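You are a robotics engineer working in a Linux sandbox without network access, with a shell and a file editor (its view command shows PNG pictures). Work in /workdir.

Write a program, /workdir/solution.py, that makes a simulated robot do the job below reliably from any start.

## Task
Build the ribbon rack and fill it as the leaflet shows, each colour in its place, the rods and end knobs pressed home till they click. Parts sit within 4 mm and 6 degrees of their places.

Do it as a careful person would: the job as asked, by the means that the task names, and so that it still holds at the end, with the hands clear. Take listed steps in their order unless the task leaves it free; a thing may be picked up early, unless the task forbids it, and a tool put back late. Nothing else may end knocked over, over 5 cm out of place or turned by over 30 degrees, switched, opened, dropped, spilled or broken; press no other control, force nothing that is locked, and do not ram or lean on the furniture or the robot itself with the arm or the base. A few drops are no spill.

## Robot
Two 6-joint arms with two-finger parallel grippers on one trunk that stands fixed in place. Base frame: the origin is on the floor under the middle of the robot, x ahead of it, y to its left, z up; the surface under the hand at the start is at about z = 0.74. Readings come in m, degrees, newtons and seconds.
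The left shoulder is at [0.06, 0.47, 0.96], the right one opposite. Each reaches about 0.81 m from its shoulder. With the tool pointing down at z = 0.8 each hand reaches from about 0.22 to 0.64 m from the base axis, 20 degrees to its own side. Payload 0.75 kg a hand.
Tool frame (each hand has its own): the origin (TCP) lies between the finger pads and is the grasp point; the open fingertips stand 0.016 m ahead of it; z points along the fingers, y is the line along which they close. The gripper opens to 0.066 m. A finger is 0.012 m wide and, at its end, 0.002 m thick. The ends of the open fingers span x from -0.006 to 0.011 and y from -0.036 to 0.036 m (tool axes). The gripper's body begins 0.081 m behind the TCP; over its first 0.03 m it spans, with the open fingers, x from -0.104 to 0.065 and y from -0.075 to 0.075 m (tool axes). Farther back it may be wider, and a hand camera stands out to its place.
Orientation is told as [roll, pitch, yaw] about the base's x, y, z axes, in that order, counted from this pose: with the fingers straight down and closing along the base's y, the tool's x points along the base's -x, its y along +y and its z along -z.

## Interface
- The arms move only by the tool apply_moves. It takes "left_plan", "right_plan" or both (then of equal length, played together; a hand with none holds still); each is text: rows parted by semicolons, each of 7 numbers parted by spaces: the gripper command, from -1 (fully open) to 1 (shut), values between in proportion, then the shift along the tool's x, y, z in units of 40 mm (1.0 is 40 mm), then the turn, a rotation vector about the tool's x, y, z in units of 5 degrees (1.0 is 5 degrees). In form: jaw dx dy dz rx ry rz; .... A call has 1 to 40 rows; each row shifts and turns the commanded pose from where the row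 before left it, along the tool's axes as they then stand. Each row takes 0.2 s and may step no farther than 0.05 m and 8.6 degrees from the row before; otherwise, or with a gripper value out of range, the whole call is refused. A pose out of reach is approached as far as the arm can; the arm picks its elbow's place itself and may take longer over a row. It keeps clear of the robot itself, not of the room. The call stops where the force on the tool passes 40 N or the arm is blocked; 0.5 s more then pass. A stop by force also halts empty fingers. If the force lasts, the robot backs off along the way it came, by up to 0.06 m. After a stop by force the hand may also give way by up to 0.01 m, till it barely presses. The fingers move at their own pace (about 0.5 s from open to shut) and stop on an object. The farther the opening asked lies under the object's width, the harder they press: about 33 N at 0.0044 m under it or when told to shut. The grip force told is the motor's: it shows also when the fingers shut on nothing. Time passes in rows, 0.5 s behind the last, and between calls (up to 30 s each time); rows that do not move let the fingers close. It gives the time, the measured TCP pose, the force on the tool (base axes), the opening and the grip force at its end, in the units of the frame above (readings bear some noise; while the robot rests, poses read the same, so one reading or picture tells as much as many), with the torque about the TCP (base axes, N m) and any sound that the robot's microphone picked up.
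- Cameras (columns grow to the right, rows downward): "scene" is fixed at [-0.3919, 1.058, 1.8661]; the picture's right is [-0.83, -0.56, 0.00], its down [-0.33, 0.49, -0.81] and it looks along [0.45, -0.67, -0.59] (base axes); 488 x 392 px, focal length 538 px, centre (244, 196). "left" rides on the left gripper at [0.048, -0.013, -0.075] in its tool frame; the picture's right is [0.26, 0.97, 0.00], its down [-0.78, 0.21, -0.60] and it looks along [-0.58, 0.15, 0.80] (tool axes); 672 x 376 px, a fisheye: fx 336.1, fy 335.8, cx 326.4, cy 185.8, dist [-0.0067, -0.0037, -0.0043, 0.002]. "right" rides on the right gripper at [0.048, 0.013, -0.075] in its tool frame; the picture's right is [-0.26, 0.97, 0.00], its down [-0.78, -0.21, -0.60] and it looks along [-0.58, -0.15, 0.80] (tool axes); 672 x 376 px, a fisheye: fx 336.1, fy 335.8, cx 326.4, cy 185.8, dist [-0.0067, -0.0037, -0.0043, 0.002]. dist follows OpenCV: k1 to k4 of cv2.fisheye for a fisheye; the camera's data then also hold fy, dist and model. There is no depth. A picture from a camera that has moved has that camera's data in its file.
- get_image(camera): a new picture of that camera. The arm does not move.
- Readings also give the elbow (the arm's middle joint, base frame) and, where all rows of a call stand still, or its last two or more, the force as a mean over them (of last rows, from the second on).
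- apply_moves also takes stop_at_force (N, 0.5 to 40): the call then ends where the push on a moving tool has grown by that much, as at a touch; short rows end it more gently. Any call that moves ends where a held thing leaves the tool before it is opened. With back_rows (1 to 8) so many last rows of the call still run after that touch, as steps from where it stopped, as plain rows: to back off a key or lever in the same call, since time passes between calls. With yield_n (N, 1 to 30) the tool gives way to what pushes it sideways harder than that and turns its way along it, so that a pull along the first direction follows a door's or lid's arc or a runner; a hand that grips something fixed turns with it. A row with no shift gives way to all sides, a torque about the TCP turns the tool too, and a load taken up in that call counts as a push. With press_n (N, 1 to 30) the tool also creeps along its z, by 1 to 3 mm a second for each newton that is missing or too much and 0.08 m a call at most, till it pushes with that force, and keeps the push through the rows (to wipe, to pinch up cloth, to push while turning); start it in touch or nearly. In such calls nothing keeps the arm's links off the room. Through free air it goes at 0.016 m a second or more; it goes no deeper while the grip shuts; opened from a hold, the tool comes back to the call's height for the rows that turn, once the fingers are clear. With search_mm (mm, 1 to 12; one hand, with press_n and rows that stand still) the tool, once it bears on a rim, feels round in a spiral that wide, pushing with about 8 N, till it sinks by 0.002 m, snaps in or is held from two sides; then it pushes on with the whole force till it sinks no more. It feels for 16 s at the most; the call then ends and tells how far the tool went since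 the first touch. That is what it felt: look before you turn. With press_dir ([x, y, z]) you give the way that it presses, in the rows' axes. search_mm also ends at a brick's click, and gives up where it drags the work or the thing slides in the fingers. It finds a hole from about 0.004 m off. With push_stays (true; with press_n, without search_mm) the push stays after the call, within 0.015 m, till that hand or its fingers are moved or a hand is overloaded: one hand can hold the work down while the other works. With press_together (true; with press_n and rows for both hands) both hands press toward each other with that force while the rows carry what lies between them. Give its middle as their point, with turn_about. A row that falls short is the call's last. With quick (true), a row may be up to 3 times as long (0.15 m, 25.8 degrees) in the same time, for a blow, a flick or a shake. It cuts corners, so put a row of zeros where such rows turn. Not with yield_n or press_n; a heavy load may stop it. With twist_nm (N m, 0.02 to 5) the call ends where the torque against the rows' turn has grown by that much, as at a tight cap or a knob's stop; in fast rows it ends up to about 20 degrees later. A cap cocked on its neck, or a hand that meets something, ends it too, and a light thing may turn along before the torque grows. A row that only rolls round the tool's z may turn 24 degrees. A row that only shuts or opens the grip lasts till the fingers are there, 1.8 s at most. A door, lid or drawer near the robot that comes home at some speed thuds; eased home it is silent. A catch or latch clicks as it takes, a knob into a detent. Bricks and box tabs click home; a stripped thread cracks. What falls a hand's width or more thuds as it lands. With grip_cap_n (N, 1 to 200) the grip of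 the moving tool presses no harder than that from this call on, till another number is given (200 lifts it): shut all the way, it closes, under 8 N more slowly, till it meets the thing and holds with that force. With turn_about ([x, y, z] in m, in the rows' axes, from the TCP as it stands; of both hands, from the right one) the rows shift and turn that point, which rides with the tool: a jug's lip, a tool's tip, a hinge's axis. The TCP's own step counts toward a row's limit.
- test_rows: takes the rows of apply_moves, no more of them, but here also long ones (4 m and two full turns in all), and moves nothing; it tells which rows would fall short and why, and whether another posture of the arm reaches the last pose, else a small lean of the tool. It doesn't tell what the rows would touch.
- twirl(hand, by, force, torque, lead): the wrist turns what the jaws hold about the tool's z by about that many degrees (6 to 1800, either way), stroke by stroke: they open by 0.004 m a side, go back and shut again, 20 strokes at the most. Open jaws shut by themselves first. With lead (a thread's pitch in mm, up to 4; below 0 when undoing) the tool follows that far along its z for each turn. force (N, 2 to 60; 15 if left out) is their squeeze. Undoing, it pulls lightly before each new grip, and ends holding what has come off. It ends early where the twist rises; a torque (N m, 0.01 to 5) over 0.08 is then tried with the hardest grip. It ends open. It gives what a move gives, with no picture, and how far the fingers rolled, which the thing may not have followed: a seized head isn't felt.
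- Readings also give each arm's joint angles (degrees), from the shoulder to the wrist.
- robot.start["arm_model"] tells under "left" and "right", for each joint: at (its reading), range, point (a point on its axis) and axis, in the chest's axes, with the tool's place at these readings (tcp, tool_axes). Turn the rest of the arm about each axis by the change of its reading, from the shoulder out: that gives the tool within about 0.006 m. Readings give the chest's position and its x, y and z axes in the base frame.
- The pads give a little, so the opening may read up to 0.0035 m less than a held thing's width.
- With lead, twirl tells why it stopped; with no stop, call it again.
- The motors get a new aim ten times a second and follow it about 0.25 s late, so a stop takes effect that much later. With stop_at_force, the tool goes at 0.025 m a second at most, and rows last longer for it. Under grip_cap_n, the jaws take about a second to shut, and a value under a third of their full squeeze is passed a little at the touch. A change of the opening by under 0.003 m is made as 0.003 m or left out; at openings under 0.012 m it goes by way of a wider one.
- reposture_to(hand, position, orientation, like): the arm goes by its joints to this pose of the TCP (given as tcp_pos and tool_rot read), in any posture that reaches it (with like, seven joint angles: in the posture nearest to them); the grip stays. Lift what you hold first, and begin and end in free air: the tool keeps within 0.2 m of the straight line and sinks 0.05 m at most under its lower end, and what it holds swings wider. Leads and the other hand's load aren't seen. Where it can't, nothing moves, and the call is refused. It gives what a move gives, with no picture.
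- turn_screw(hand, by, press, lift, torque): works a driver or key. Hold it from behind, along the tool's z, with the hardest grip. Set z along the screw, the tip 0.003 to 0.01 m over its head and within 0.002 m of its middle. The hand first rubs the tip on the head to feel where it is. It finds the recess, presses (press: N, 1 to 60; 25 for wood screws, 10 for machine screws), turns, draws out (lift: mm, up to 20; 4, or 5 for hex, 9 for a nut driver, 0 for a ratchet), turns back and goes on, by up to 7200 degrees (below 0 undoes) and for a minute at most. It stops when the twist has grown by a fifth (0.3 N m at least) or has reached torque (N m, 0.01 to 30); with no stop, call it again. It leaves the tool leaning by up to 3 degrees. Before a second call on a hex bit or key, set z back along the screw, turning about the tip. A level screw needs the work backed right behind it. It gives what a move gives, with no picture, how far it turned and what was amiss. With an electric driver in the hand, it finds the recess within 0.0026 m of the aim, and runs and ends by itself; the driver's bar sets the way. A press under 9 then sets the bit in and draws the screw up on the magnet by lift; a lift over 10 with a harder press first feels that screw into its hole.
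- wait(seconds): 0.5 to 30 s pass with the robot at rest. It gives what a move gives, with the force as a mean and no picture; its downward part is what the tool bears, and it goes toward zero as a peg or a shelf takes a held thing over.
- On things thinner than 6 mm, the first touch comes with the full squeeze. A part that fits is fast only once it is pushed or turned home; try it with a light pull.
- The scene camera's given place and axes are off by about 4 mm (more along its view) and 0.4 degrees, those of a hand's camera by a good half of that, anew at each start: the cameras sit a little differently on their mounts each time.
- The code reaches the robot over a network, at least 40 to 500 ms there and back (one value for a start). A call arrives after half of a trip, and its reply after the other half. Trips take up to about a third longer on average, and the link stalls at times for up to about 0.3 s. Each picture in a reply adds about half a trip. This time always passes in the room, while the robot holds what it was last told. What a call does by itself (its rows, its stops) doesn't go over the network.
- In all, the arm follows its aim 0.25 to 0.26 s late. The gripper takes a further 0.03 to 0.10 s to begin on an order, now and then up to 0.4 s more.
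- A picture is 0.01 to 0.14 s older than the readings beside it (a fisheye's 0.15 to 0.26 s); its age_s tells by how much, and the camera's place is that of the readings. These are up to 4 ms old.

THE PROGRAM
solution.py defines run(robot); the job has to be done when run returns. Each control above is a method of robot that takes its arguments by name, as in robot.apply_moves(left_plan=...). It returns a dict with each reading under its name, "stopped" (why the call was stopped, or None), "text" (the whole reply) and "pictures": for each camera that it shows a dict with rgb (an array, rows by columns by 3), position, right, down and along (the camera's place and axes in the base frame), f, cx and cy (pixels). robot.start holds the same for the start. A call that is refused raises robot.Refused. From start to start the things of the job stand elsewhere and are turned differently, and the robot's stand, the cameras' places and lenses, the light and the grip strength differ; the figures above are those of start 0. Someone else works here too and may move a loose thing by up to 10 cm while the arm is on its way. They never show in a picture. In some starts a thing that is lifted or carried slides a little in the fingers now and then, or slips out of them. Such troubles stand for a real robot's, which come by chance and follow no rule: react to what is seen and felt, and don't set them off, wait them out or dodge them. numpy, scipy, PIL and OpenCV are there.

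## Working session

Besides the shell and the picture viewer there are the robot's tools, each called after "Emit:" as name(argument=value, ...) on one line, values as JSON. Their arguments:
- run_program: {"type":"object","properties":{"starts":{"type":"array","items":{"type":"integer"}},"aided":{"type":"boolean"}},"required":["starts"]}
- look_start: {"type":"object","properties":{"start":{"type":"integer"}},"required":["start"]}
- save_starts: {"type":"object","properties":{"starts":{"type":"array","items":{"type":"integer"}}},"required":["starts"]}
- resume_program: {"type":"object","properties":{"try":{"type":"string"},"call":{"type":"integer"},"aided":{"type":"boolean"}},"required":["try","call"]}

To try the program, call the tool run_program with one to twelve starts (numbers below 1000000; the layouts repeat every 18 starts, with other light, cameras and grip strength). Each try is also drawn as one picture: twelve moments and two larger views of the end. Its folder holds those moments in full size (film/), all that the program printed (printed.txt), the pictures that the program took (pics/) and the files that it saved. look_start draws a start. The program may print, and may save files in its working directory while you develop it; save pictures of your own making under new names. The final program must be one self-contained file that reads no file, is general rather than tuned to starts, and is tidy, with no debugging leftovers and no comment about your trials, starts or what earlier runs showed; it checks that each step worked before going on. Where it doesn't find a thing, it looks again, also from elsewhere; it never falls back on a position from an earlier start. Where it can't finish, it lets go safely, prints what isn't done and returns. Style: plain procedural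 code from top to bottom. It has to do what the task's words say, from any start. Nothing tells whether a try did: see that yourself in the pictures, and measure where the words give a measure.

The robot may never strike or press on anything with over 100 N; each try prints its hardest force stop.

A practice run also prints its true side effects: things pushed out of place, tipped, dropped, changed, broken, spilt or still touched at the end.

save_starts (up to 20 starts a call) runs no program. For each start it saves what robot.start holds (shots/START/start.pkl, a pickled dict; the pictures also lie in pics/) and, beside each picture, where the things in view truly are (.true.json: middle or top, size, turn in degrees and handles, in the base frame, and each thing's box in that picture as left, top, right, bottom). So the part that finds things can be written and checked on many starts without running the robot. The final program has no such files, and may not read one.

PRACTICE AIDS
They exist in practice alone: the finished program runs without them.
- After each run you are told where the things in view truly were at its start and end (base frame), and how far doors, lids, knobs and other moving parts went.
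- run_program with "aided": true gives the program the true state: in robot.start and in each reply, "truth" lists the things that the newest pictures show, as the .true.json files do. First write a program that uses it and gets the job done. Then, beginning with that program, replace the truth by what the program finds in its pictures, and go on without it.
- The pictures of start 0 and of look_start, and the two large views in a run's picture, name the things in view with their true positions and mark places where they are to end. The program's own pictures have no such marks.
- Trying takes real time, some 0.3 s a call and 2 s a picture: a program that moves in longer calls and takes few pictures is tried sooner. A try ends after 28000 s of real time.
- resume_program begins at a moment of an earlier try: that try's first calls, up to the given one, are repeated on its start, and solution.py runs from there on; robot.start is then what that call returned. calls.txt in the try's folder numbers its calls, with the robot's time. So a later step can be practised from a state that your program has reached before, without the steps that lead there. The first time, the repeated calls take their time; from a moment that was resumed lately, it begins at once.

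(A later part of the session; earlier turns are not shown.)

```bash
cd /workdir/w; cat p9_main.py
```

```text
# ---------------------------------------------------------------- picking parts up

places = {}      # for each part, in the leaflet's order: what it goes on, its pose there, the way in, how many mm it goes in


def list_places():
    places.clear()
    places["upright"] = "base", shift(SLOT_X, SLOT_Y, 0.5), -Z, TENON
    for rod, (x, z) in zip(RODS, ROD_HOLES):
        places[rod] = "upright", shift(x, -UPRIGHT_HALF, z), Y, PEG
    for rod, end, colours in zip(RODS, ROD_ENDS, LEAFLET):
        for k, colour in enumerate(colours):
            name = next(name for name in SPOOLS if things[name]["shape"]["colour"] == colour and name not in places)
            face = COLLAR + 2 + SPOOL_WIDTH * k
            places[name] = rod, shift(0, -face - SPOOL_WIDTH / 2, 0), Y, end - face
    for rod, end, knob in zip(RODS, ROD_ENDS, KNOBS):
        places[knob] = rod, shift(0, -end, 0), Y, KNOB_HALF
    places["bar"] = "base", shift(BAR_X, BAR_Y, BAR_SHOULDER), -Z, BAR_FOOT - BAR_SHOULDER


def place_of(name, out=0, aside=(0, 0, 0)):
    """A part's place in the room, some mm out along its way in."""
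    parent, seat, way, _ = places[name]
    return where(parent) @ seat @ shift(*(aside - way * out))


def short_by(name):
    """How many mm a part still has to go in."""
    return -(inverse(place_of(name)) @ where(name))[:3, 3] @ places[name][2] / MM


def aim_at(hand, name, out, aside=(0, 0, 0)):
    return place_of(name, out, aside) @ on(name, hand)


def check_hold(hands, name, also=()):
    """Lets some hands look how a part lies in the fingers."""
    unsettle(name, 1.5, 1.5)
    marks = follow([snap(hand) for hand in hands], [name, *also])
    if not seen(marks, name, 0.55, 8):
        raise Trouble(f"the {name} does not lie in the fingers as it did")
    return marks


def let_go(hand, back=50):
    arms[hand]["weight"] = 0
    grip(hand, min(OPEN, arms[hand]["gap"] + RELEASE + MM), 2)
    move(hand, where(hand) @ shift(0, 0, -back), 15)


def close_in(hand, name, way, counted):
    """From before a grasp: looks, moves in, shuts the fingers and lets the part ride on the hand."""
    G, planned, giver = way["grasp"], where(name), [OTHER[hand]] * (held_by(OTHER[hand]) == name)
    for back in (24, 0):
        for loose in giver + [root(name)]:
            unsettle(loose, 1.5, 0.5)
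        view = snap(hand)
        found = seen(follow([view], giver + [name]), name, 0.75 if giver else 0.5 if name in KNOBS else 0.6, 8)
        if found and name in KNOBS:
            tell_ends(view, name)
        distance, angle = apart(planned, where(name))
        if not found or distance > 0.02 or angle > 15:
            raise Trouble(f"the {name} is not where it was")
        move(hand, where(name) @ G @ shift(0, 0, -back), 20 if back else 10)
    grip(hand, 0, 4)
    if abs(arms[hand]["gap"] - way["width"] + MM) > 3 * MM:
        grip(hand, way["opening"])
        move(hand, where(hand) @ shift(0, 0, -50), 15)
        raise Trouble(f"the {name} is not between the fingers")
    unsettle(root(name), 1.5, 0.5)
    off = to_twist(on(hand, name) @ G) * [1, 0, 1, 0, 1, 0]
    A = adjoint(counted)
    put(name, hand, from_twist(off) @ inverse(counted), A @ spread([1, 0.15, 1], [0.4, 1.5, 0.4]) @ A.T)
    arms[hand]["weight"] = 2.5 * (name == "upright")


def on_its_way(name):
    """Whether a part sits on its rod or in its hole, be it short of its place."""
    _, _, way, depth = places[name]
    aside = np.cross((inverse(place_of(name)) @ where(name))[:3, 3], way)
    return np.linalg.norm(aside) < 12 * MM and -12 < short_by(name) < depth + 5


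def drawn_out(hand, name):
    """The tool's pose at which the part that it holds is clear of its rod or hole."""
    _, _, way, depth = places[name]
    return moved(where(hand), -place_of(name)[:3, :3] @ way * (depth + 14 - short_by(name)) * MM)


def put_back(hand, name, why):
    """Sets a part down where a hand has just taken it, and gives up this try."""
    T = things[name]["taken at"]
    move(hand, moved(where(hand), T[:3, 3] - where(name)[:3, 3]), 8, free=False)
    put(name, None, T, spread(2, 2))
    let_go(hand)
    raise Trouble(f"the {name} {why}")


def lift(hand, name):
    """Lifts a part that has just been gripped, or draws it off its rod or out of its hole. Leaves it if it is caught."""
    here, things[name]["taken at"] = where(hand), where(name)
    goal = drawn_out(hand, name) if on_its_way(name) else raised(hand, here, here[2, 3] + 0.04)
    move(hand, goal, 5 if on_its_way(name) else 12, free=False)
    if apart(where(hand), goal)[0] > 9 * MM:
        put_back(hand, name, "is caught")


def check_lifted(hand, name):
    """Looks at a part before it is carried off. One that has sunk in the fingers is lifted again, or put back
    if it is nearly down."""
    check_hold([hand], name)
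    rise = apart(where(name), things[name]["taken at"])[0]
    if rise < 13 * MM:
        put_back(hand, name, "has sunk in the fingers")
    if rise < 30 * MM:
        move(hand, moved(where(hand), Z * (0.04 - rise)), 12, free=False)


def take(hand, name, way, counted, meet):
    """One step of a plan: a hand takes a part from where it lies, or from the other hand at a meeting pose."""
    other, before = OTHER[hand], way["grasp"] @ shift(0, 0, -65)
    log("step", hand, name, "merit", round(way["merit"], 2), "G", tw(way["grasp"]).round(), "q", joints_for(hand, (where(name) if meet is None else meet) @ way["grasp"]).round())
    if things[name]["parent"] == hand:
        put(name, hand, inverse(counted), adjoint(counted) @ spread(1, 1) @ adjoint(counted).T)
    elif meet is None:
        clear_way(hand, where(name) @ way["grasp"])
        travel({hand: where(name) @ before}, {hand: way["opening"]})
        close_in(hand, name, way, counted)
        lift(hand, name)
    else:
        travel({hand: meet @ before}, {hand: way["opening"]})
        travel({other: meet @ on(name, other)})
        check_hold([other], name)
        close_in(hand, name, way, counted)
        let_go(other)


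def put_down(hand, poses):
    """Sets what a hand holds on the table, at the first of some poses or else as it is held."""
    name = held_by(hand)
    if poses:
        T = poses[0] @ on(name, hand)
    else:
        around, points = obstacles(hand), hand_points(hand, arms[hand]["gap"], True)
        spots = [world["middle"] + [x, y, 0] for x in np.arange(-0.13, 0.14, 0.04) for y in np.arange(-0.52, 0.53, 0.04)]
        poses = [tool_pose(spot, bearing(hand, spot), 15) for spot in spots]
        poses = [moved(T, Z * (TABLE - apply(T, points)[:, 2].min())) for T in poses]
        T = max(poses, key=lambda T: min(clearance(apply(T, points), around, 0.05, 0), ease(hand, T) / 600))
    clear_way(hand, T)
    travel({hand: moved(T, Z * 0.03)})
    move(hand, moved(T, -Z * MM), 5, free=False)
    hand_over(name, None)
    loosen(name, spread(2, 3))
    let_go(hand)


def fetch(name, hands):
    """Gets a part into one of these hands, held so that it can be put in its place. Gives that hand. A knob
    that is held by the wrong end stays so when it is passed over, so it is laid down and taken anew."""
    goals = [place_of(name), place_of(name, places[name][3] + 35)]
    for _ in range(5):
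        steps, ready = plan_carry(name, goals, hands)
        holder = things[name]["parent"]
        if not ready and name in KNOBS and holder in HANDS:
            rest = next((T for T in resting_poses(holder)[:10] if plan_carry(name, goals, hands, T)[1]), None)
            if rest is not None:
                put_down(holder, [rest])
                locate(name)
                continue
        if not steps:
            break
        for hand, way, counted, meet in steps:
            take(hand, name, way, counted, meet)
        if ready:
            return hand
        check_hold([hand], name)
    if things[name]["parent"] in HANDS:
        put_down(things[name]["parent"], resting_poses(things[name]["parent"]))
    raise Trouble(f"there is no way to hold the {name} for its place")


# ---------------------------------------------------------------- putting parts in

NUDGES = [(0, 0), (0, 0), (-1.2, 0), (0, -1.2), (0, 1.2), (1.2, 0)]
PRESSED = RODS + KNOBS


def site_of(name):
    """The thing on the table on which a part's place lies."""
    return root(places[name][0])


def look_again(hand, name="base"):
    """Looks at a thing, and makes sure that what it rides on is still there."""
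    unsettle(root(name), 1.5, 0.5)
    marks = look(hand, [name])
    if agreement(marks, root(name))[1] < 0.65:
        raise Trouble(f"the {root(name)} is not where it was")
    return marks


def post_watcher(hand, name):
    """Brings the other hand to where it sees a held part's place from the side."""
    parent, seat, _, depth = places[name]
    other, tools = OTHER[hand], [aim_at(hand, name, out) for out in (0, depth + 35, depth + 70)]
    spot, distance, azimuth = place_of(name)[:3, 3], 0.2, 0
    if parent in HOLDERS:
        spot, distance, azimuth = apply(where(parent), seat[:3, 3] * [1, 1, 0]), 0.25, 75 * SIDE[other]
    T = plan_gaze(other, spot, distance, heading(where(site_of(name))) + azimuth, 55, tools)
    clear_way(other, T)
    travel({other: T}, {other: OPEN})
    look_again(other, site_of(name))


def watch(hand, name):
    """Looks at a held part and at its place; both hands do, unless it is a spool."""
    parent, site = places[name][0], site_of(name)
    unsettle(site, 1, 0.3)
    if riding("upright", "base"):
        relax("upright", places["upright"][1], 0.75, spread([0.3, 0.3, 0.2], [0.8, 0.1, 0.25]))
    if parent in RODS:
        relax(parent, places[parent][1], 0.75, spread([0.15, 0.3, 0.15], [0.6, 0, 0.6]))
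    if agreement(check_hold([hand] if name in SPOOLS else [OTHER[hand], hand], name, [site]), site)[1] < 0.65:
        raise Trouble(f"the {site} is not where it was")


def line_up(hand, name, out, aside):
    for _ in range(4):
        move(hand, aim_at(hand, name, out, aside), 10)
        watch(hand, name)
        distance, angle = apart(where(hand), aim_at(hand, name, out, aside))
        if distance < 3.5 * MM and angle < 2.5:
            return
    raise Trouble(f"the {name} does not line up with its place")


def yielding(hand, name):
    """The arm gives more in some directions than in others. Gives how far aside a hand has to aim, for each mm
    that it aims ahead, to push a part straight in."""
    T, way = place_of(name), places[name][2]
    J = joint_twists(hand, joints_for(hand, aim_at(hand, name, 0)))
    J = T[:3, :3].T @ (J[:3] - skew(T[:3, 3]) @ J[3:])
    give = J @ (way @ J / STIFFNESS)
    return give / (give @ way) - way


def wiggle(hand, name):
    """Works a part that has caught some mm further in, by a straight push with small circles."""
    aside = yielding(hand, name)
    aside *= min(4, 3.5 / np.linalg.norm(aside))
    circles = [turn(places[name][2], angle) @ unit(aside) * 1.5 for angle in range(0, 720, 60)]
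    drive({hand: [aim_at(hand, name, short_by(name) - 4, aside + off) for off in circles + [0, -aside / 3]]}, free=False)
    watch(hand, name)
    log("   wiggled", name, aside.round(1), tw(inverse(place_of(name)) @ where(name)).round(1))


def enter(hand, name):
    """Brings a held part past the rim at which it could catch. A close fit is aimed a little to the side from
    which the part slides toward its hole when it touches."""
    _, _, way, depth = places[name]
    rim = depth - TIP * (name in SPOOLS)
    for u, v in NUDGES:
        aside = u * X + v * np.cross(X, way) + (name not in SPOOLS) * unit(yielding(hand, name))
        line_up(hand, name, depth + 7, aside)
        log("   lined up", name, aside.round(1), tw(inverse(place_of(name, depth + 7, aside)) @ where(name)).round(1), "hold", tw(on(hand, name)).round(1))
        for deep, enough in ((8, 4),) if name in SPOOLS else ((4.5, 1.5), (8.5, 4.5)):
            move(hand, aim_at(hand, name, rim - deep, aside * (deep < 8.5)), 3, free=False)
            watch(hand, name)
            log("   entered", name, deep, round(rim - short_by(name), 1), tw(inverse(place_of(name)) @ where(name)).round(1))
            if short_by(name) > rim - enough - 1:
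                wiggle(hand, name)
            if short_by(name) > rim - enough:
                break
        else:
            return
        move(hand, drawn_out(hand, name), 5, free=False)
    raise Trouble(f"the {name} catches at its place")


def brace_at(off):
    return where("upright") @ shift(0, off, 0) @ world["brace"]


def steady(name, G):
    """Sets the left hand's shut fingertips behind the upright, in line with a part that the right hand will
    press with its tool at G."""
    parent, seat = places[name][:2]
    world["brace"] = plan_brace((seat if parent == "upright" else places[parent][1])[:3, 3], place_of(name) @ G)
    log("   brace", tw(world["brace"]).round())
    travel({"left": brace_at(30)}, {"left": 0})
    for off in (7, 1):
        look_again("left")
        move("left", brace_at(off), 10, free=off > 1)


def press(name, G, most):
    """Presses a rod or a knob home against the left hand, harder and harder, till it clicks."""
    axis = where("upright")[:3, 1]
    try:
        for force in range(4, most + 1, 4):
            if world["clicked"]:
                break
            push_with("left", -axis * (force + 4), apply(where("left"), [0.004, 0, 0.0157]))
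            push_with("right", axis * force, place_of(name)[:3, 3])
            drive({"left": [brace_at(0)], "right": [place_of(name) @ G]}, free=False)
            log("   push", force, "short", tw(inverse(place_of(name)) @ where("right") @ inverse(G)).round(1))
    except Trouble as trouble:
        print(f"{name}: {trouble}")
    for hand in HANDS:
        push_with(hand)
    drive({"left": [brace_at(2)], "right": [where("right")]}, free=False)
    things[name]["fast"] = world["clicked"]


def shove(name):
    """Presses a knob that sits on its rod home with the right hand's shut fingertips."""
    ways = [style((0, -KNOB_HALF - 6, 0), 90, lean, 11, 0, 0, play=0) for lean in (35, 45, 55)]
    G = max(grasp_options("right", name, [place_of(name, -5)], ways), key=lambda way: way["merit"])["grasp"]
    world["clicked"] = False
    steady(name, G)
    travel({"right": place_of(name, 25) @ G}, {"right": 0})
    for out in (9, 3):
        look_again("right")
        move("right", place_of(name, out) @ G, 8, free=out > 3)
    press(name, G, 32)
    move("right", place_of(name, 25) @ G, 10, free=False)


def take_as_placed(name):
    """Enters a part as lying in its place, give or take its play. A spool hangs a little low on its rod."""
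    parent, seat = places[name][:2]
    if name in SPOOLS:
        put(name, parent, seat @ shift(0, 0, -1.8), spread([0.3, 1, 0.2], [1, 0, 1]))
    else:
        put(name, parent, seat, spread([0.3, 1, 0.3], 1) if name in PRESSED else spread(1, 1))


def insert(name):
    """Takes a part to its place, puts it in and lets go."""
    parent, _, _, depth = places[name]
    hand = fetch(name, HANDS if name == "upright" or parent == "mat" else ["right"])
    mark("held " + name)
    if name in SPOOLS:
        clear_way(hand, aim_at(hand, name, 0))
    else:
        post_watcher(hand, name)
    if name == "upright":
        check_lifted(hand, name)
    travel({hand: aim_at(hand, name, depth + 35)})
    watch(hand, name)
    world["clicked"] = False
    try:
        enter(hand, name)
        if name in PRESSED:
            steady(name, on(name, hand))
            press(name, on(name, hand), 32 if name in RODS else 12)
            if name in RODS and not things[name]["fast"]:
                raise Trouble(f"the {name} has not clicked")
        else:
            move(hand, aim_at(hand, name, -2.5 * (parent in HOLDERS)), 8 if name in SPOOLS else 4, free=False)
            if name not in SPOOLS:
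                watch(hand, name)
            log("   seated", name, tw(inverse(place_of(name)) @ where(name)).round(1))
            if short_by(name) > (3 if name in SPOOLS else 1.5):
                wiggle(hand, name)
            if short_by(name) > 3 or not near_place(name, 6):
                raise Trouble(f"the {name} stops short of its place")
    except Trouble:
        if held_by(hand) and short_by(name) < depth + 5:
            move(hand, drawn_out(hand, name), 5, free=False)
        raise
    take_as_placed(name)
    let_go(hand)
    marks = look_again(hand, name)
    log("   placed", name, "%d/%.2f" % support(marks.get(name, NO_MARKS)), tw(inverse(place_of(name)) @ where(name)).round(1), "base", tw(where("base")).round(1))
    if not seen(marks, name, 0.6, 8) or not in_place(name):
        raise Trouble(f"the {name} is not seen in its place")


def near_place(name, mm):
    T = inverse(place_of(name)) @ where(name)
    return np.linalg.norm(T[:3, 3]) < mm * MM and abs(T[1, 1]) > np.cos(6 * DEG)


def in_place(name):
    """Whether a part lies in its place, as far as is known."""
    return not lost(name) and root(name) == site_of(name) and near_place(name, 4.5)


def done(name):
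    return things[name].get("fast") if name in PRESSED else in_place(name)


def install(name):
    for attempt in range(6):
        try:
            if attempt:
                for hand in HANDS:
                    make_room(hand)
                locate(site_of(name))
                if attempt > 1:
                    compare_arms(5)
                if things[name]["parent"] not in HANDS and not things[name].get("fast"):
                    locate(name, (-20, 0, 20)[attempt % 3])
            if not done(name) and not (name in KNOBS and in_place(name)):
                insert(name)
            if name in KNOBS and not done(name):
                shove(name)
            if not done(name):
                raise Trouble(f"the {name} has not clicked")
            if name in KNOBS:
                for held in family(places[name][0])[1:]:
                    take_as_placed(held)
            mark("done " + name)
            return
        except Trouble as trouble:
            print(f"{name}: {trouble}")
            log("TROUBLE", name, trouble)
    raise Trouble(f"the {name} would not go in")


# ---------------------------------------------------------------- the job

def free_hands():
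    """Lets both hands put down what they hold and go up to their own sides."""
    for hand in HANDS:
        try:
            if held_by(hand):
                put_down(hand, resting_poses(hand))
            make_room(hand)
        except (Trouble, world["robot"].Refused) as trouble:
            print(f"{hand} hand: {trouble}")


def secure_bar():
    """A bar that stands loose on its pegs could topple off the table, so it goes into its cradle till its turn comes."""
    place = places["bar"]
    places["bar"] = "mat", shift(*BAR_HOME), *place[2:]
    try:
        if where("bar")[2, 2] > 0.9 and not near_place("bar", 8):
            install("bar")
    except Trouble as trouble:
        print(f"bar: {trouble}")
    finally:
        places["bar"] = place
    free_hands()


def inspect():
    """Looks at the rack from both sides. Gives the parts that are not in their places."""
    counts = {name: np.zeros(2) for name in places}
    for hand, azimuth in (("right", 50), ("left", -40)):
        make_room(OTHER[hand])
        travel({hand: plan_gaze(hand, apply(where("base"), [0, 0.02, 0.05]), 0.3, azimuth, 45)}, {hand: OPEN})
        for name, marks in look_again(hand).items():
            points, share = support(marks)
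            counts[name] = counts.get(name, 0) + np.array([points, points * share])
    log("   inspect", {name: counts[name].round() for name in places})
    return [name for name in places if not done(name) or counts[name][1] < 0.4 * counts[name][0] - 4]


def build():
    survey()
    list_places()
    mark("surveyed")
    secure_bar()
    mark("secured")
    place_base()
    mark("based")
    for name in places:
        install(name)


def run(robot):
    start_arms(robot)
    add_parts()
    job()


def job():
    try:
        build()
        wrong = inspect()
    except (Trouble, world["robot"].Refused) as trouble:
        print(f"Given up: {trouble}.")
        log("GIVEN UP", trouble)
        wrong = [name for name in places if not done(name)] or ["the rack"]
    free_hands()
    print("Not done: " + ", ".join(wrong) if wrong else "The rack is built and filled.")
```

```bash
cd /workdir/w; cat p7_grasp.py p6_plan.py
```

```text
# ---------------------------------------------------------------- grasps
# A grasp is the tool's pose in a part's frame. A style is a grasp with the part's width there and a cost;
# it stands for all the grasps that the part's symmetries make of it.

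ROLLS = [pose(turn(Y, angle)) for angle in range(0, 360, 10)]
RELEASE = 10 * MM      # by so much the fingers open to let go


def style(place, yaw, lean, depth, width, cost, side=np.eye(4), play=17, last=True):
    """place: the point between the pads, in mm; depth: how far that lies ahead of the TCP; last: the part may
    be put in its place by this grasp."""
    G = shift(*place) @ side @ tool_pose((0, 0, 0), yaw, lean) @ shift(-2.5, 0, -depth)
    return {"grasp": G, "width": width * MM, "opening": min(OPEN, (width + play) * MM), "cost": cost + depth / 80, "last": last}


def styles(name):
    """The ways to hold a part, those that put it in its place first, and its symmetries."""
    if name in SPOOLS:
        return ([style((0, 0, 0), 90, lean, depth, 55.4, abs(lean - 15) / 200)
                 for lean, depth in ((0, 1), (12, 1), (22, 1), (22, 6), (45, 11), (60, 11))],
                ROLLS + [R @ pose(turn(X, 180)) for R in ROLLS])
    if name in KNOBS:
        both = [(-1, 20, 8), (-1, 20, 12), (-1, 35, 8), (-1, 35, 13), (-1, 50, 10), (-1, 50, 14)]
        return ([style((0, y, 0), yaw, lean, depth, 25.6, abs(lean - 35) / 300, last=yaw > 0)
                 for yaw, more in ((90, [(-3, 50, 12), (-2, 62, 13), (-2, 72, 12)]),
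                                   (-90, [(-1, 0, 11), (4, 0, 13), (3, 10, 12), (3, 20, 12), (2, 62, 13), (2, 72, 12)]))
                 for y, lean, depth in both + more]
                + [style((0, 0, z), yaw, 0, 11, 17.8, 0.3, play=14, last=False) for yaw in (0, 180) for z in (0, 3)]), ROLLS
    if name in RODS:
        end = ROD_ENDS[RODS.index(name)]
        return ([style((0, -18, 0), 90, lean, depth, 11.4, abs(35 - lean) / 200)
                 for lean, depth in ((20, 8), (35, 9), (50, 11))]
                + [style((0, -1.5, 0), -90, lean, depth, 21.4, 0, last=False)
                   for lean, depth in ((0, 5), (15, 5), (30, 7), (15, 10))]
                + [style((0, -s, 0), yaw, lean, depth, 11.4, abs(30 - lean) / 200, last=False) for s in (37, end - 37)
                   for yaw in (90, -90) for lean, depth in ((0, 11), (20, 11), (35, 6))]), ROLLS
    if name == "upright":
        return [style((12, 0, 85), 0, lean, 3, 18.8, abs(lean - 25) / 200, play=26)
                for lean in (0, 15, 25, 35, 45)], [np.eye(4)]
    return ([style((0, -56, 0), 90, lean, 8, 13.8, max(0, lean - 20) / 50) for lean in (0, 12, 24, 37)]
            + [style((0, y, 0), 90, lean, 8, 13.8, 0, last=False) for y, leans in
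               ((-56, (-15, 50)), (0, (0, 20, 40)), (56, (-45, -30, -15, 0, 15, 30))) for lean in leans]
            + [style((0, y, 0), yaw, lean, depth, 13.8, depth / 20 - 0.5 + askew / 20, pose(turn(Y, 90 + askew)), play, False)
               for y in (-24, 24) for yaw in (90, -90) for lean in (-35, -20, 0, 20, 40)
               for depth, play, askew in ((11, 12, 0), (14.5, 9, 0), (14, 11, 18))]
            + [style((0, y, 0), 90, lean, 11, 13.8, 0, pose(turn(Y, 180)), last=False) for y in (0, 18) for lean in (0, 20, 35)]
            ), [np.eye(4), pose(turn(Z, 180))]


def merit(hand, T, points, around):
    """From below 0 (not possible) to 1: how well a tool pose, and the way to it along the fingers, suits a hand."""
    eased = ease(hand, T)
    if eased > 0:
        eased = min(eased, ease(hand, T @ shift(0, 0, -50)) + 5)
    if eased <= 0:
        return -1
    clear = min(clearance(apply(T @ shift(0, 0, -back), points), around, 0.012) + back * 0.1 * MM for back in (0, 20, 45))
    roots = clearance(apply(T, points[points[:, 2] < -0.03]), around)
    return min(eased / 30, 1) ** 0.5 * np.clip(min((clear - 0.5 * MM) / (4 * MM), (roots - 4 * MM) / (12 * MM)), -1, 1)


def grasp_options(hand, name, poses, ways, play=OPEN):
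    """For each of some styles, with the part at the first of some poses and the fingers open by no more than
    some play: its merit and its best grasp. The part passes through the other poses."""
    T, before = poses[0], {key: things[name][key] for key in ("parent", "pose")}
    things[name].update(parent=None, pose=T)
    around, beside = (obstacles(hand, family(OTHER[hand]) + but) for but in ([], [name]))
    things[name].update(before)
    options, symmetries = [], styles(name)[1]
    for way in ways:
        points, shut = (hand_points(hand, gap) for gap in (min(way["opening"], way["width"] + play), way["width"]))
        best = -1, way["grasp"]
        for G in sorted((S @ way["grasp"] for S in symmetries), key=lambda G: (T @ G)[2, 2]):
            most = np.exp(-way["cost"] - 0.4 * (1 + (T @ G)[2, 2]))
            if most > best[0] and (T @ G)[2, 2] < -0.2:
                worth = min(merit(hand, T @ G, points, around), clearance(apply(T @ G, shut), beside, 4 * MM) / (4 * MM) + 0.1)
                if most * worth > best[0]:
                    worth = min([worth] + [2 * merit(hand, P @ G, shut, beside) for P in poses[1:]])
                    best = max(best, (most * worth, G), key=lambda option: option[0])
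        options.append(dict(way, merit=best[0], grasp=best[1]))
    return options


def wrist_of(G):
    return G[:3, 3] - G[:3, 2] * HAND_LENGTH


def meeting(grasps):
    """The best pose in the air for a part that both hands hold by these grasps, and its merit."""
    across = unit(wrist_of(grasps["right"]) - wrist_of(grasps["left"]))
    normal = unit(np.cross(grasps["left"][:3, 2] + grasps["right"][:3, 2], across))
    own = np.column_stack([np.cross(across, normal), across, normal])
    wanted = np.column_stack([-Z, -Y, np.cross(Z, Y)])
    poses = [pose(turn(Y, -ahead) @ turn(Z, yaw) @ turn(X, bank) @ wanted @ own.T, [x, 0, 0.99])
             for x in (0.33, 0.39) for ahead in (0, 25) for yaw in (-30, 0, 30) for bank in (-15, 15)]
    merits = [min(ease(hand, T @ G @ shift(0, 0, -back)) for hand, G in grasps.items() for back in (0, 70)) for T in poses]
    return poses[int(np.argmax(merits))], max(merits) / 30


def plan_passing(name, giver, starts, ends, least):
    """The best way, if better than least, to pass a part from one of some grasps to one of some others."""
    taker, up, best = OTHER[giver], pose(None, 2 * Z), (least, None)
    for a in sorted(starts, key=lambda way: -way["merit"]):
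        around = hand_solids(giver, up @ a["grasp"], a["width"] + 0.008)
        for b in sorted(ends, key=lambda way: -way["merit"]):
            points = hand_points(taker, b["opening"])
            most = 0.6 * min(a["merit"], b["merit"]) + 0.05 * (a["merit"] + b["merit"])
            for G in (S @ b["grasp"] for S in styles(name)[1][::2 if name != "bar" else 1]):
                if (most <= best[0] or min(a["merit"], b["merit"]) <= 0 or G[:3, 2] @ a["grasp"][:3, 2] < -0.5
                        or np.linalg.norm(wrist_of(G) - wrist_of(a["grasp"])) < 0.19):
                    continue
                clear = clearance(apply(up @ G, points), around)
                bodies = clearance(apply(up @ G, points[points[:, 2] < -0.04]), around, 0.05)
                worth = most * min(1, clear / (5 * MM), (bodies - 0.01) / 0.03)
                if worth > best[0]:
                    T, room = meeting({giver: a["grasp"], taker: G})
                    if worth * min(room, 1) > best[0]:
                        best = worth * min(room, 1), [(giver, a, a["grasp"], None), (taker, dict(b, grasp=G), b["grasp"], T)]
    return best


def plan_carry(name, goals, hands, start=None):
    """How to get a part, from where it is or from a start, to its goals in one of these hands: a list of steps,
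    each a hand, a style with the grasp to take, the grasp as it is counted from then on, and the pose at which
    the part is passed over. Also gives whether these steps get that far; if not, they only change the hold."""
    ways, holder = styles(name)[0], things[name]["parent"] if start is None else None
    ends = {hand: grasp_options(hand, name, goals, [way for way in ways if way["last"]], RELEASE) for hand in hands}
    if holder in HANDS:
        gap = arms[holder]["gap"]
        held = {"grasp": on(name, holder), "width": gap, "opening": min(OPEN, gap + RELEASE), "cost": 0, "merit": 1}
        starts = {holder: [held], OTHER[holder]: []}
        direct = [(holder, held, grasp_options(holder, name, goals, [held])[0])] * (holder in hands)
    else:
        starts = {hand: grasp_options(hand, name, [where(name) if start is None else start], ways) for hand in HANDS}
        direct = [(hand, a, b) for hand in hands for a, b in zip(starts[hand], ends[hand])]
    best = max([(0.02, None)] + [(min(a["merit"], b["merit"]), [(hand, a, b["grasp"], None)]) for hand, a, b in direct],
               key=lambda plan: plan[0])
    for taker in hands if best[0] < 0.3 else ():
        best = max(best, plan_passing(name, OTHER[taker], starts[OTHER[taker]], ends[taker], best[0]), key=lambda plan: plan[0])
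    if best[1]:
        return best[1], True
    if holder in HANDS:
        best = plan_passing(name, holder, [held], [dict(way, merit=np.exp(-way["cost"])) for way in ways], 0.02)
    else:
        best = max([best] + [(a["merit"], [(hand, a, a["grasp"], None)]) for hand in HANDS for a in starts[hand]],
                   key=lambda plan: plan[0])
    return best[1] or [], False


def resting_poses(hand):
    """Free poses on the table at which a hand can leave what it holds, the best first."""
    name, around = held_by(hand), obstacles(hand, family(OTHER[hand]))
    G, points, own = on(name, hand), hand_points(hand, arms[hand]["gap"] + RELEASE), skin(things[name]["shape"])
    spots = [world["middle"] + [x, y, 0] for x in np.arange(-0.13, 0.14, 0.04) for y in np.arange(-0.52, 0.53, 0.04)]
    spots = [spot for spot in spots if clearance(spot[None] + Z * 4 * MM, around, 0.05, 0) > 0.035]
    options = []
    for rest, _ in rests(name):
        rest = min((rest @ S for S in styles(name)[1]), key=lambda T: (T @ G)[2, 2])
        for yaw in range(0, 360, 45):
            poses = [pose(turn(Z, yaw), spot) @ rest for spot in spots]
            worths = [min(merit(hand, T @ G, points, around), clearance(apply(T, own), around, 0.03, 0) / 0.03) for T in poses]
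            options.append((max(worths), poses[int(np.argmax(worths))]))
    return [T for worth, T in sorted(options, key=lambda option: -option[0]) if worth > 0.15]


def plan_brace(spot, other_tool):
    """The left tool's pose on the upright at which its shut fingertips bear on the back, at or near a spot.
    other_tool: where the right hand will be."""
    U, points = where("upright"), hand_points("left", 0)
    around = obstacles("left", family("right") + ["upright"])
    other = hand_solids("right", other_tool, arms["right"]["gap"])
    plate, roots, best = things["upright"]["shape"]["solids"][0], points[points[:, 2] < -0.03], (0, None)
    for lower in (0, 0.02, 0.04, 0.06):
        for yaw in range(-135, -29, 15):
            for lean in (45, 55, 65, 75):
                T = tool_pose((0, 0, 0), yaw, lean)
                turned = apply(T, points)
                tip = turned[np.argmin(turned[:, 1] + 9 * (points[:, 2] < 0.01))]
                T = moved(T, np.array([spot[0], UPRIGHT_HALF * MM, spot[2] - lower]) - tip)
                most = np.exp(-abs(yaw + 90) / 300 - lower / 0.04)
                if most > best[0] and spot[2] - lower > 0.025:
                    worth = min(merit("left", U @ T, points, around), depths(plate, apply(T, roots)).min() / 0.02,
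                                (clearance(apply(U @ T, roots), other, 0.06) - 0.01) / 0.03)
                    best = max(best, (most * worth, T), key=lambda option: option[0])
    if best[1] is None:
        raise Trouble("the left hand cannot get behind the upright")
    return best[1]


# ---------------------------------------------------------------- free space

def depths(solid, points):
    """About how far points, in a solid's frame, lie outside it."""
    if "planes" in solid:
        return (points @ solid["planes"].T - solid["offsets"]).max(1)
    along = (points - solid["start"]) @ solid["axis"]
    across = np.linalg.norm(points - solid["start"] - np.outer(along, solid["axis"]), axis=1)
    return np.maximum(across - solid["radius"], np.maximum(-along, along - solid["length"]))


def skin(form):
    """Points spread over a shape's surface."""
    if "skin" not in form:
        found = []
        for solid in form["solids"]:
            cell, corners = np.clip(solid["reach"] / 6, 4 * MM, 14 * MM), solid["corners"]
            parts = np.linspace(0, 1, int(2 * solid["reach"] / cell) + 2)[:, None, None, None]
            points = np.vstack([corners, (corners[:, None] * parts + corners * (1 - parts)).reshape(-1, 3)])
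            points = points[depths(solid, points) > -MM]
            found.append(points[np.unique((points / cell).round(), axis=0, return_index=True)[1]])
        form["skin"] = np.vstack(found)
    return form["skin"]


def solids_of(parts):
    """The solids of some shapes at their poses, each with the room's pose in its frame; their middles and reaches."""
    found = [(solid, inverse(T), apply(T, solid["centre"])) for form, T in parts for solid in form["solids"]]
    return found, np.array([middle for _, _, middle in found]), np.array([solid["reach"] for solid, _, _ in found])


def obstacles(hand, but=()):
    """The solids that a hand has to keep clear of."""
    return solids_of([(thing["shape"], where(name)) for name, thing in things.items()
                      if thing["shape"] and not lost(name) and not riding(name, hand) and name not in but])


def hand_points(hand, opening, loaded=False):
    """Points of a hand and, if loaded, of what it holds, in the tool's frame."""
    points = [skin(things[hand]["shape"])]
    points += [skin(things[f"{hand} finger {side}"]["shape"]) + Y * side * opening / 2 for side in (-1, 1)]
    points += [apply(thing["pose"], skin(thing["shape"])) for name, thing in things.items()
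               if loaded and thing["parent"] == hand and not name.startswith(hand)]
    return np.vstack(points)


def clearance(points, around, enough=0.03, floor=TABLE):
    """How far points of the room stay from the table and from some obstacles, up to enough."""
    solids, middles, reaches = around
    least = min(enough, points[:, 2].min() - floor)
    outside = np.maximum(np.maximum(points.min(0) - middles, middles - points.max(0)), 0)
    for k in np.flatnonzero(np.linalg.norm(outside, axis=1) < reaches + enough):
        least = min(least, depths(solids[k][0], apply(solids[k][1], points)).min())
    return least


def arm_gap(hand, T, other_tool):
    """The distance between the middle lines of the two forearms and wrists, with the tools at these poses."""
    lines, parts = [], np.linspace(0, 1, 8)[:, None]
    for one, P in ((hand, T), (OTHER[hand], other_tool)):
        elbow, wrist = links(one, joints_for(one, P))[1][2:4]
        lines.append(np.vstack([wrist + (end - wrist) * parts for end in (elbow, apply(P, -0.08 * Z))]))
    return np.linalg.norm(lines[0][:, None] - lines[1], axis=2).min()


def raised(hand, T, height):
    """A pose lifted to a height, and drawn toward the shoulder where the arm needs that."""
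    T = moved(T, Z * max(0, height - T[2, 3]))
    inward = unit((shoulder(hand) - T[:3, 3]) * [1, 1, 0])
    return next((P for P in (moved(T, inward * k * 0.01) for k in range(20)) if ease(hand, P) > 2), T)


def route(hand, T, opening):
    """The lowest path to a pose that keeps well clear of everything."""
    here, around = where(hand), obstacles(hand)
    points, best = hand_points(hand, opening, True), None
    away = []
    if not held_by(hand) and clearance(apply(here, points), around) < 6 * MM:
        away = [P for P in line(here, here @ shift(0, 0, -35), 18) if ease(hand, P) > -4]
        here = away[-1] if away else here
    wanted = min([0.02] + [clearance(apply(P, points), around) - 2 * MM for P in (here, T)])
    gap = min([0.165] + [arm_gap(hand, P, where(OTHER[hand])) - 5 * MM for P in (here, T)])
    for height in (0, 0.86, 0.91, 0.96, 1.01, 1.06)[3 * any(map(lost, HOLDERS)):]:
        over = [raised(hand, P, height) if P[2, 3] < height else P for P in (here, T)]
        path = sweep(hand, *over)
        path = line(here, over[0], 35) * (over[0] is not here) + path + line(over[1], T, 35) * (over[1] is not T)
        checks = [blend(A, B, part) for A, B in zip([here] + path, path) for part in (0.5, 1)]
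        spare = min(clearance(apply(P, points), around) - min(0.02, wanted + 0.15 * min(apart(P, here)[0], apart(P, T)[0]))
                    for P in checks)
        spare = min([spare] + [(arm_gap(hand, P, where(OTHER[hand])) - gap) / 2 for P in path])
        if best is None or spare > best[0]:
            best = spare, path
        if spare >= 0:
            break
    return away + best[1]


def travel(goals, openings=None):
    """Takes hands to their goals through free space."""
    openings = openings or {}
    drive({hand: route(hand, T, max(arms[hand]["gap"], openings.get(hand, 0))) for hand, T in goals.items()}, openings)
    for hand, T in goals.items():
        if apart(where(hand), T)[0] > 0.03:
            raise Trouble(f"the {hand} hand has not got where it should")


def make_room(hand):
    """Takes a hand up to its own side."""
    T = tool_pose([0.3, -0.36 * SIDE[hand], 1.03], 20 * SIDE[hand], 10)
    if apart(where(hand), T)[0] > 0.03:
        travel({hand: T})


def clear_way(hand, T):
    """Takes the other hand away if it is near the way to a pose."""
    if min(arm_gap(hand, P, where(OTHER[hand])) for P in sweep(hand, where(hand), T)[1:] + [T]) < 0.2:
        make_room(OTHER[hand])


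def gaze(target, distance, azimuth, slant):
    """The tool's pose at which its camera has a target in the clear part of its picture."""
    R = tool_pose(target, azimuth, slant - 27)
    return R @ pose(None, -turn(Y, -27) @ Z * distance) @ shift(-48, 0, 75)


def bearing(hand, point):
    """The direction in which a point lies from a hand's shoulder."""
    way = point - shoulder(hand)
    return np.arctan2(way[1], way[0]) / DEG


def hand_solids(hand, G, opening):
    """A hand's solids as obstacles, with its tool at G."""
    parts = [(things[hand]["shape"], G)]
    parts += [(things[f"{hand} finger {side}"]["shape"], G @ pose(None, Y * side * opening / 2)) for side in (-1, 1)]
    return solids_of(parts)


def in_the_way(eye, target, around):
    """Whether an obstacle stands between an eye and a point, some way short of that point."""
    ray, length = unit(target - eye)[None], np.linalg.norm(target - eye) - 0.035
    return any(crosses(solid, apply(T, eye), ray @ T[:3, :3].T, np.array([length]))[0] for solid, T, _ in around[0])


def plan_gaze(hand, target, distance, azimuth, slant, other_tools=()):
    """A pose with a clear view of a target, near to the wanted one. other_tools: where the other hand will be."""
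    other = OTHER[hand]
    groups = [obstacles(hand, [name for name in things if other_tools and riding(name, other)])]
    groups += [hand_solids(other, T, OPEN) for T in other_tools]
    points, best = hand_points(hand, arms[hand]["gap"], True), (0, None)
    for cost, further, swung, tilted in sorted((further / 0.5 + abs(swung) / 200 + abs(tilted) / 120, further, swung, tilted)
                                               for further in (0, 0.05, 0.11) for swung in range(-90, 91, 15)
                                               for tilted in (-30, -15, 0, 12)):
        T = gaze(target, distance + further, azimuth + swung, slant + tilted)
        worth = min(ease(hand, T) / 15, 1) * np.exp(-cost)
        if worth > best[0]:
            worth *= min([(clearance(apply(T, points), group, 0.05) - 0.02) / 0.03 for group in groups]
                         + [(arm_gap(hand, T, P) - 0.16) / 0.05 for P in other_tools])
        if worth > best[0]:
            worth *= 0.3 if any(in_the_way(apply(T, [0.048, 0, -0.075]), target, group) for group in groups) else 1
            best = max(best, (worth, T), key=lambda option: option[0])
    if best[1] is None:
        raise Trouble(f"the {hand} hand finds no place to look from")
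    return best[1]
```

```bash
cd /workdir/w; cat p5_move.py; cat t72.py
```

```text
# ---------------------------------------------------------------- moving
# A joint rests short of its command: it sags under the arm's weight, and friction holds it within a band.
# A second filter follows the commanded pose, the sags and the bands, and the commands lead by that lag.

LAG = np.array([-2.6, -1.5, -1.0, -1.0, 0.15, 1.04, 0.43, 0.16, 0.21, 0.13])     # four sags a metre, six bands
LAG_SPREAD = np.array([0.35, 0.5, 2.0, 2.0, 0.03, 0.12, 0.07, 0.04, 0.04, 0.04])
AIM_NOISE = spread(0.55, 0.15)
STIFFNESS = np.array([2.8, 4.2, 4.0, 1.15, 2.7, 0.23])                           # N m a degree
OPEN = 66 * MM


class Trouble(Exception):
    """A step has not worked."""


def start_arms(robot):
    start_filter(robot.start)
    world.update(robot=robot, reply=robot.start)
    for hand, arm in arms.items():
        arm.update(opening=OPEN, ways=np.zeros(6), lag=LAG, weight=0, push=np.zeros(6), sighted=False,
                   lag_cov=np.diag(np.r_[np.zeros(6), LAG_SPREAD] ** 2))
        reset_aim(hand, resting_aim(hand), 0.7)


def joint_twists(hand, q):
    """The tool's twist in the room for a degree of each joint."""
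    _, points, axes = links(hand, q)
    return np.column_stack([np.cross(points, axes), axes]).T * DEG


def lag_slopes(hand, q, ways):
    T, points, axes = links(hand, q)
    lever = np.einsum("ij,ij->i", np.cross(Z, T[:3, 3] - T[:3, 2] * 0.1 - points), axes)
    return np.hstack([np.diag(lever)[:, 1:5], np.diag(ways * [1, 0.2 + 1.8 * lever[1], 1, 1, 1, 1])])


def lag(hand, q, ways):
    """By how many degrees the commands lie ahead of the joints."""
    arm = arms[hand]
    T = links(hand, q)[0]
    force = arm["push"][:3] + Z * arm["weight"]
    wrench = np.r_[force, np.cross(T[:3, 3], force) + arm["push"][3:]]
    return lag_slopes(hand, q, ways) @ arm["lag"] + wrench @ joint_twists(hand, q) / DEG / STIFFNESS


def push_with(hand, force=(0, 0, 0), point=(0, 0, 0), torque=(0, 0, 0)):
    """From now on the commands lead by as much as a hand needs for a force at a point of the room and a torque."""
    arms[hand]["push"] = np.r_[force, np.cross(point - where(hand)[:3, 3], force) + torque]


def resting_aim(hand):
    """The command that keeps an arm where it is."""
    q = joints_for(hand, arms[hand]["read"])
    return links(hand, q + lag(hand, q, np.zeros(6)))[0]


def reset_aim(hand, T, share):
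    """Takes T for the commanded pose, give or take a share of the bands and sags."""
    arm = arms[hand]
    q = joints_for(hand, T)
    A = joint_twists(hand, q) * share * (arm["lag"][4:] + 0.4)
    arm.update(aim=T, lag_cov=block_diag(A @ A.T, arm["lag_cov"][6:, 6:]))


def learn_lag(hand, before):
    """Corrects the lags by the joints that have clearly moved the way they were led."""
    arm = arms[hand]
    q = joints_for(hand, arm["read"])
    ahead = joints_for(hand, arm["aim"]) - q - lag(hand, q, np.zeros(6))
    beyond = abs(ahead) > lag(hand, q, np.ones(6)) - lag(hand, q, np.zeros(6)) + 0.2
    led = (arm["ways"] != 0) & ((abs(q - before) > 0.4) | arm["far"])
    arm["ways"], led = np.where(beyond & ~led, np.sign(ahead), arm["ways"]), led | beyond
    if not led.any():
        return
    to_joints = np.linalg.inv(joint_twists(hand, q))
    A = np.hstack([-to_joints, lag_slopes(hand, q, arm["ways"])])[led]
    noise = to_joints @ adjoint(arm["read"])
    noise = (noise @ AIM_NOISE @ noise.T + np.eye(6) * 0.06 ** 2)[np.ix_(led, led)]
    cov = arm["lag_cov"] + np.diag(np.r_[np.zeros(6), LAG_SPREAD * 0.06] ** 2)
    A0 = adjoint(arm["read"])
    cov[:6, :6] += A0 @ spread(0.1, 0.02) @ A0.T
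    miss = (joints_for(hand, arm["aim"]) - q - lag(hand, q, arm["ways"]))[led]
    if miss @ np.linalg.solve(A @ cov @ A.T + noise, miss) > 30:
        cov[:6, :6] += A0 @ spread(2, 0.4) @ A0.T
    gain = cov @ A.T @ np.linalg.inv(A @ cov @ A.T + noise)
    change = gain @ miss
    arm.update(aim=from_twist(change[:6]) @ arm["aim"], lag=arm["lag"] + change[6:], lag_cov=cov - gain @ A @ cov)


def reading_for(hand, T):
    """What the readings say when the tool is truly at T."""
    distance, angle = apart(where(hand), T)
    T = T @ from_twist(-to_twist(things[hand]["pose"]) * np.exp(-(distance + angle * 0.003) / 0.06))
    read = T
    for _ in range(3):
        read = read @ inverse(true_tool(hand, read)[0]) @ T
    return read


def line(A, B, step=30, twist=5):
    """Poses on the straight way from A to B, one for each row; step in mm, twist in degrees."""
    distance, angle = apart(A, B)
    count = int(max(distance / (step * MM), angle / twist)) + 1
    return [blend(A, B, (k + 1) / count) for k in range(count)]


def sweep(hand, A, B):
    """Poses on the way from A to B by the joints."""
    a, b = joints_for(hand, A), joints_for(hand, B)
    poses = [links(hand, a + (b - a) * part)[0] for part in np.linspace(0, 1, 7)]
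    distance, angle = np.sum([apart(P, Q) for P, Q in zip(poses, poses[1:])], axis=0)
    count = int(max(distance / 0.04, angle / 7.5)) + 1
    return [links(hand, a + (b - a) * (k + 1) / count)[0] for k in range(count - 1)] + [B]


def rows_for(hand, path, opening):
    """The rows that take the tool along a path of true poses."""
    arm, rows = arms[hand], []
    reached, ways, stretch = joints_for(hand, arm["read"]), np.zeros(6), np.zeros(6)
    for T in path:
        q = joints_for(hand, reading_for(hand, T))
        step = np.where(abs(q - reached) > 0.05, q - reached, 0)
        stretch = np.where(step * stretch < 0, step, stretch + step)
        ways, reached = np.sign(stretch), reached + step
        for aim in line(arm["aim"], links(hand, q + lag(hand, q, ways))[0], 49, 8.4):
            rows.append(np.r_[1 - 2 * opening / OPEN, to_twist(inverse(arm["aim"]) @ aim) / np.repeat([0.04, 5 * DEG], 3)])
            arm["aim"] = aim
    arm.update(ways=np.where(abs(stretch) > 0.5, ways, 0), far=abs(stretch) > 2)
    return rows


def held_by(hand):
    return next((name for name, thing in things.items() if thing["parent"] == hand and not name.startswith(hand)), None)


def listen(reply):
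    sounds = " ".join(row for row in reply["text"].split("\n") if row.startswith("heard"))
    world["clicked"] = world.get("clicked") or "snap" in sounds or "click" in sounds
    return reply


def take_reply(reply):
    world["reply"] = listen(reply)
    for hand in HANDS:
        note_pose(hand, read_pose(reply, hand))
        note_gap(hand, reply[hand + "_finger_gap"])


def drive(paths, openings=None, rest=2, free=True, **options):
    """Takes the hands along their paths of true poses. free: they are not meant to touch anything."""
    plans, before = {}, {hand: joints_for(hand, arms[hand]["read"]) for hand in paths}
    for hand, path in paths.items():
        arms[hand]["opening"] = (openings or {}).get(hand, arms[hand]["opening"])
        plans[hand] = rows_for(hand, path, arms[hand]["opening"])
    count = max(len(rows) for rows in plans.values()) + rest
    for hand, rows in plans.items():
        rows += [np.r_[1 - 2 * arms[hand]["opening"] / OPEN, np.zeros(6)]] * (count - len(rows))
    for first in range(0, count, 40):
        texts = {hand + "_plan": "; ".join(" ".join(f"{value:.6f}" for value in row) for row in rows[first:first + 40])
                 for hand, rows in plans.items()}
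        take_reply(world["robot"].apply_moves(**texts, **options))
        stopped, cut_short = world["reply"]["stopped"], any("out of reach" in key for key in world["reply"])
        for hand in HANDS:
            if stopped:
                reset_aim(hand, arms[hand]["read"], 0.7)
            elif cut_short and hand in paths:
                reset_aim(hand, resting_aim(hand), 4)
            name = held_by(hand)
            if name and arms[hand]["gap"] < 5 * MM:
                things[name].update(parent=None, pose=where(name), lost=True)
                arms[hand]["weight"] = 0
                raise Trouble(f"the {name} has slipped from the fingers")
        if stopped:
            raise Trouble(f"a move was stopped: {stopped}")
        if cut_short:
            return
    for hand in paths:
        if free:
            learn_lag(hand, before[hand])


def move(hand, T, step=30, **options):
    drive({hand: line(where(hand), T, step, min(5, step / 2))}, **options)


def grip(hand, opening, rest=3):
    drive({hand: []}, {hand: opening}, rest)


def snap(hand):
    view = make_view(hand, listen(world["robot"].get_image(camera=hand))["pictures"][hand])
    if not arms[hand]["sighted"]:
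        arms[hand]["sighted"] = find_eye(view) > 0.9
    return view


def look(hand, sought=()):
    return follow([snap(hand)], sought)


def tool_pose(p, yaw=0, pitch=0):
    """A pose with the fingers down, then swung forward by pitch and turned by yaw."""
    return pose(turn(Z, yaw) @ turn(Y, -pitch) @ DOWN, p)
from off import *
import re
def parts(B):
    needs = [("left", [tool_pose((0.026, 0.075, 0.09), 0, lean) for lean in (15, 30, 45)])]
    for x, z in ((-0.058, 0.045), (0.087, 0.115)):
        needs.append(("left", [tool_pose((x, 0.097, z), yaw, lean) for yaw in (-60, -75, -90) for lean in (45, 55)]))
        needs.append(("right", [pose(turn(Y, -roll), (x, 0.046, z)) @ tool_pose((0, 0, 0), 90, 22) for roll in (0, 20, 40)]))
    nearest = apply(B, np.array([BAR_X, BAR_Y - BAR_LEGS, 0]) * MM)[0] / MM
    return np.array([nearest - 230] + [max(ease(hand, B @ T) for T in poses) for hand, poses in needs]).round()
slab=solids_of([(slab_shape(),np.eye(4))])
for run in sorted(glob.glob('/workdir/runs/06[01]_start*')+glob.glob('/workdir/runs/041_start*')):
    t=open(run+'/log.txt').read(); rn=os.path.basename(run)
    m=re.search(r'== held spool \d+ call (\d+)',t); name=re.search(r'== held (spool \d+)',t).group(1); state(rn,int(m.group(1)))
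    B=where('base'); h='right'; pts=hand_points(h,0.054); out=[]
    for o in (0,places[name][3]+35):
        T=aim_at(h,name,o); out+=[clearance(apply(Q,pts),slab,0.1,0)*1e3 for Q in (T,reading_for(h,T))]
    print(rn,int(rn[9:])%18,(B[:2,3]*1e3).round(),'h %.0f'%heading(B),parts(B),parts(moved(B,X*0.015)),'roll %.0f'%(np.arcsin(T[0,2])/DEG),np.array(out).round())
```

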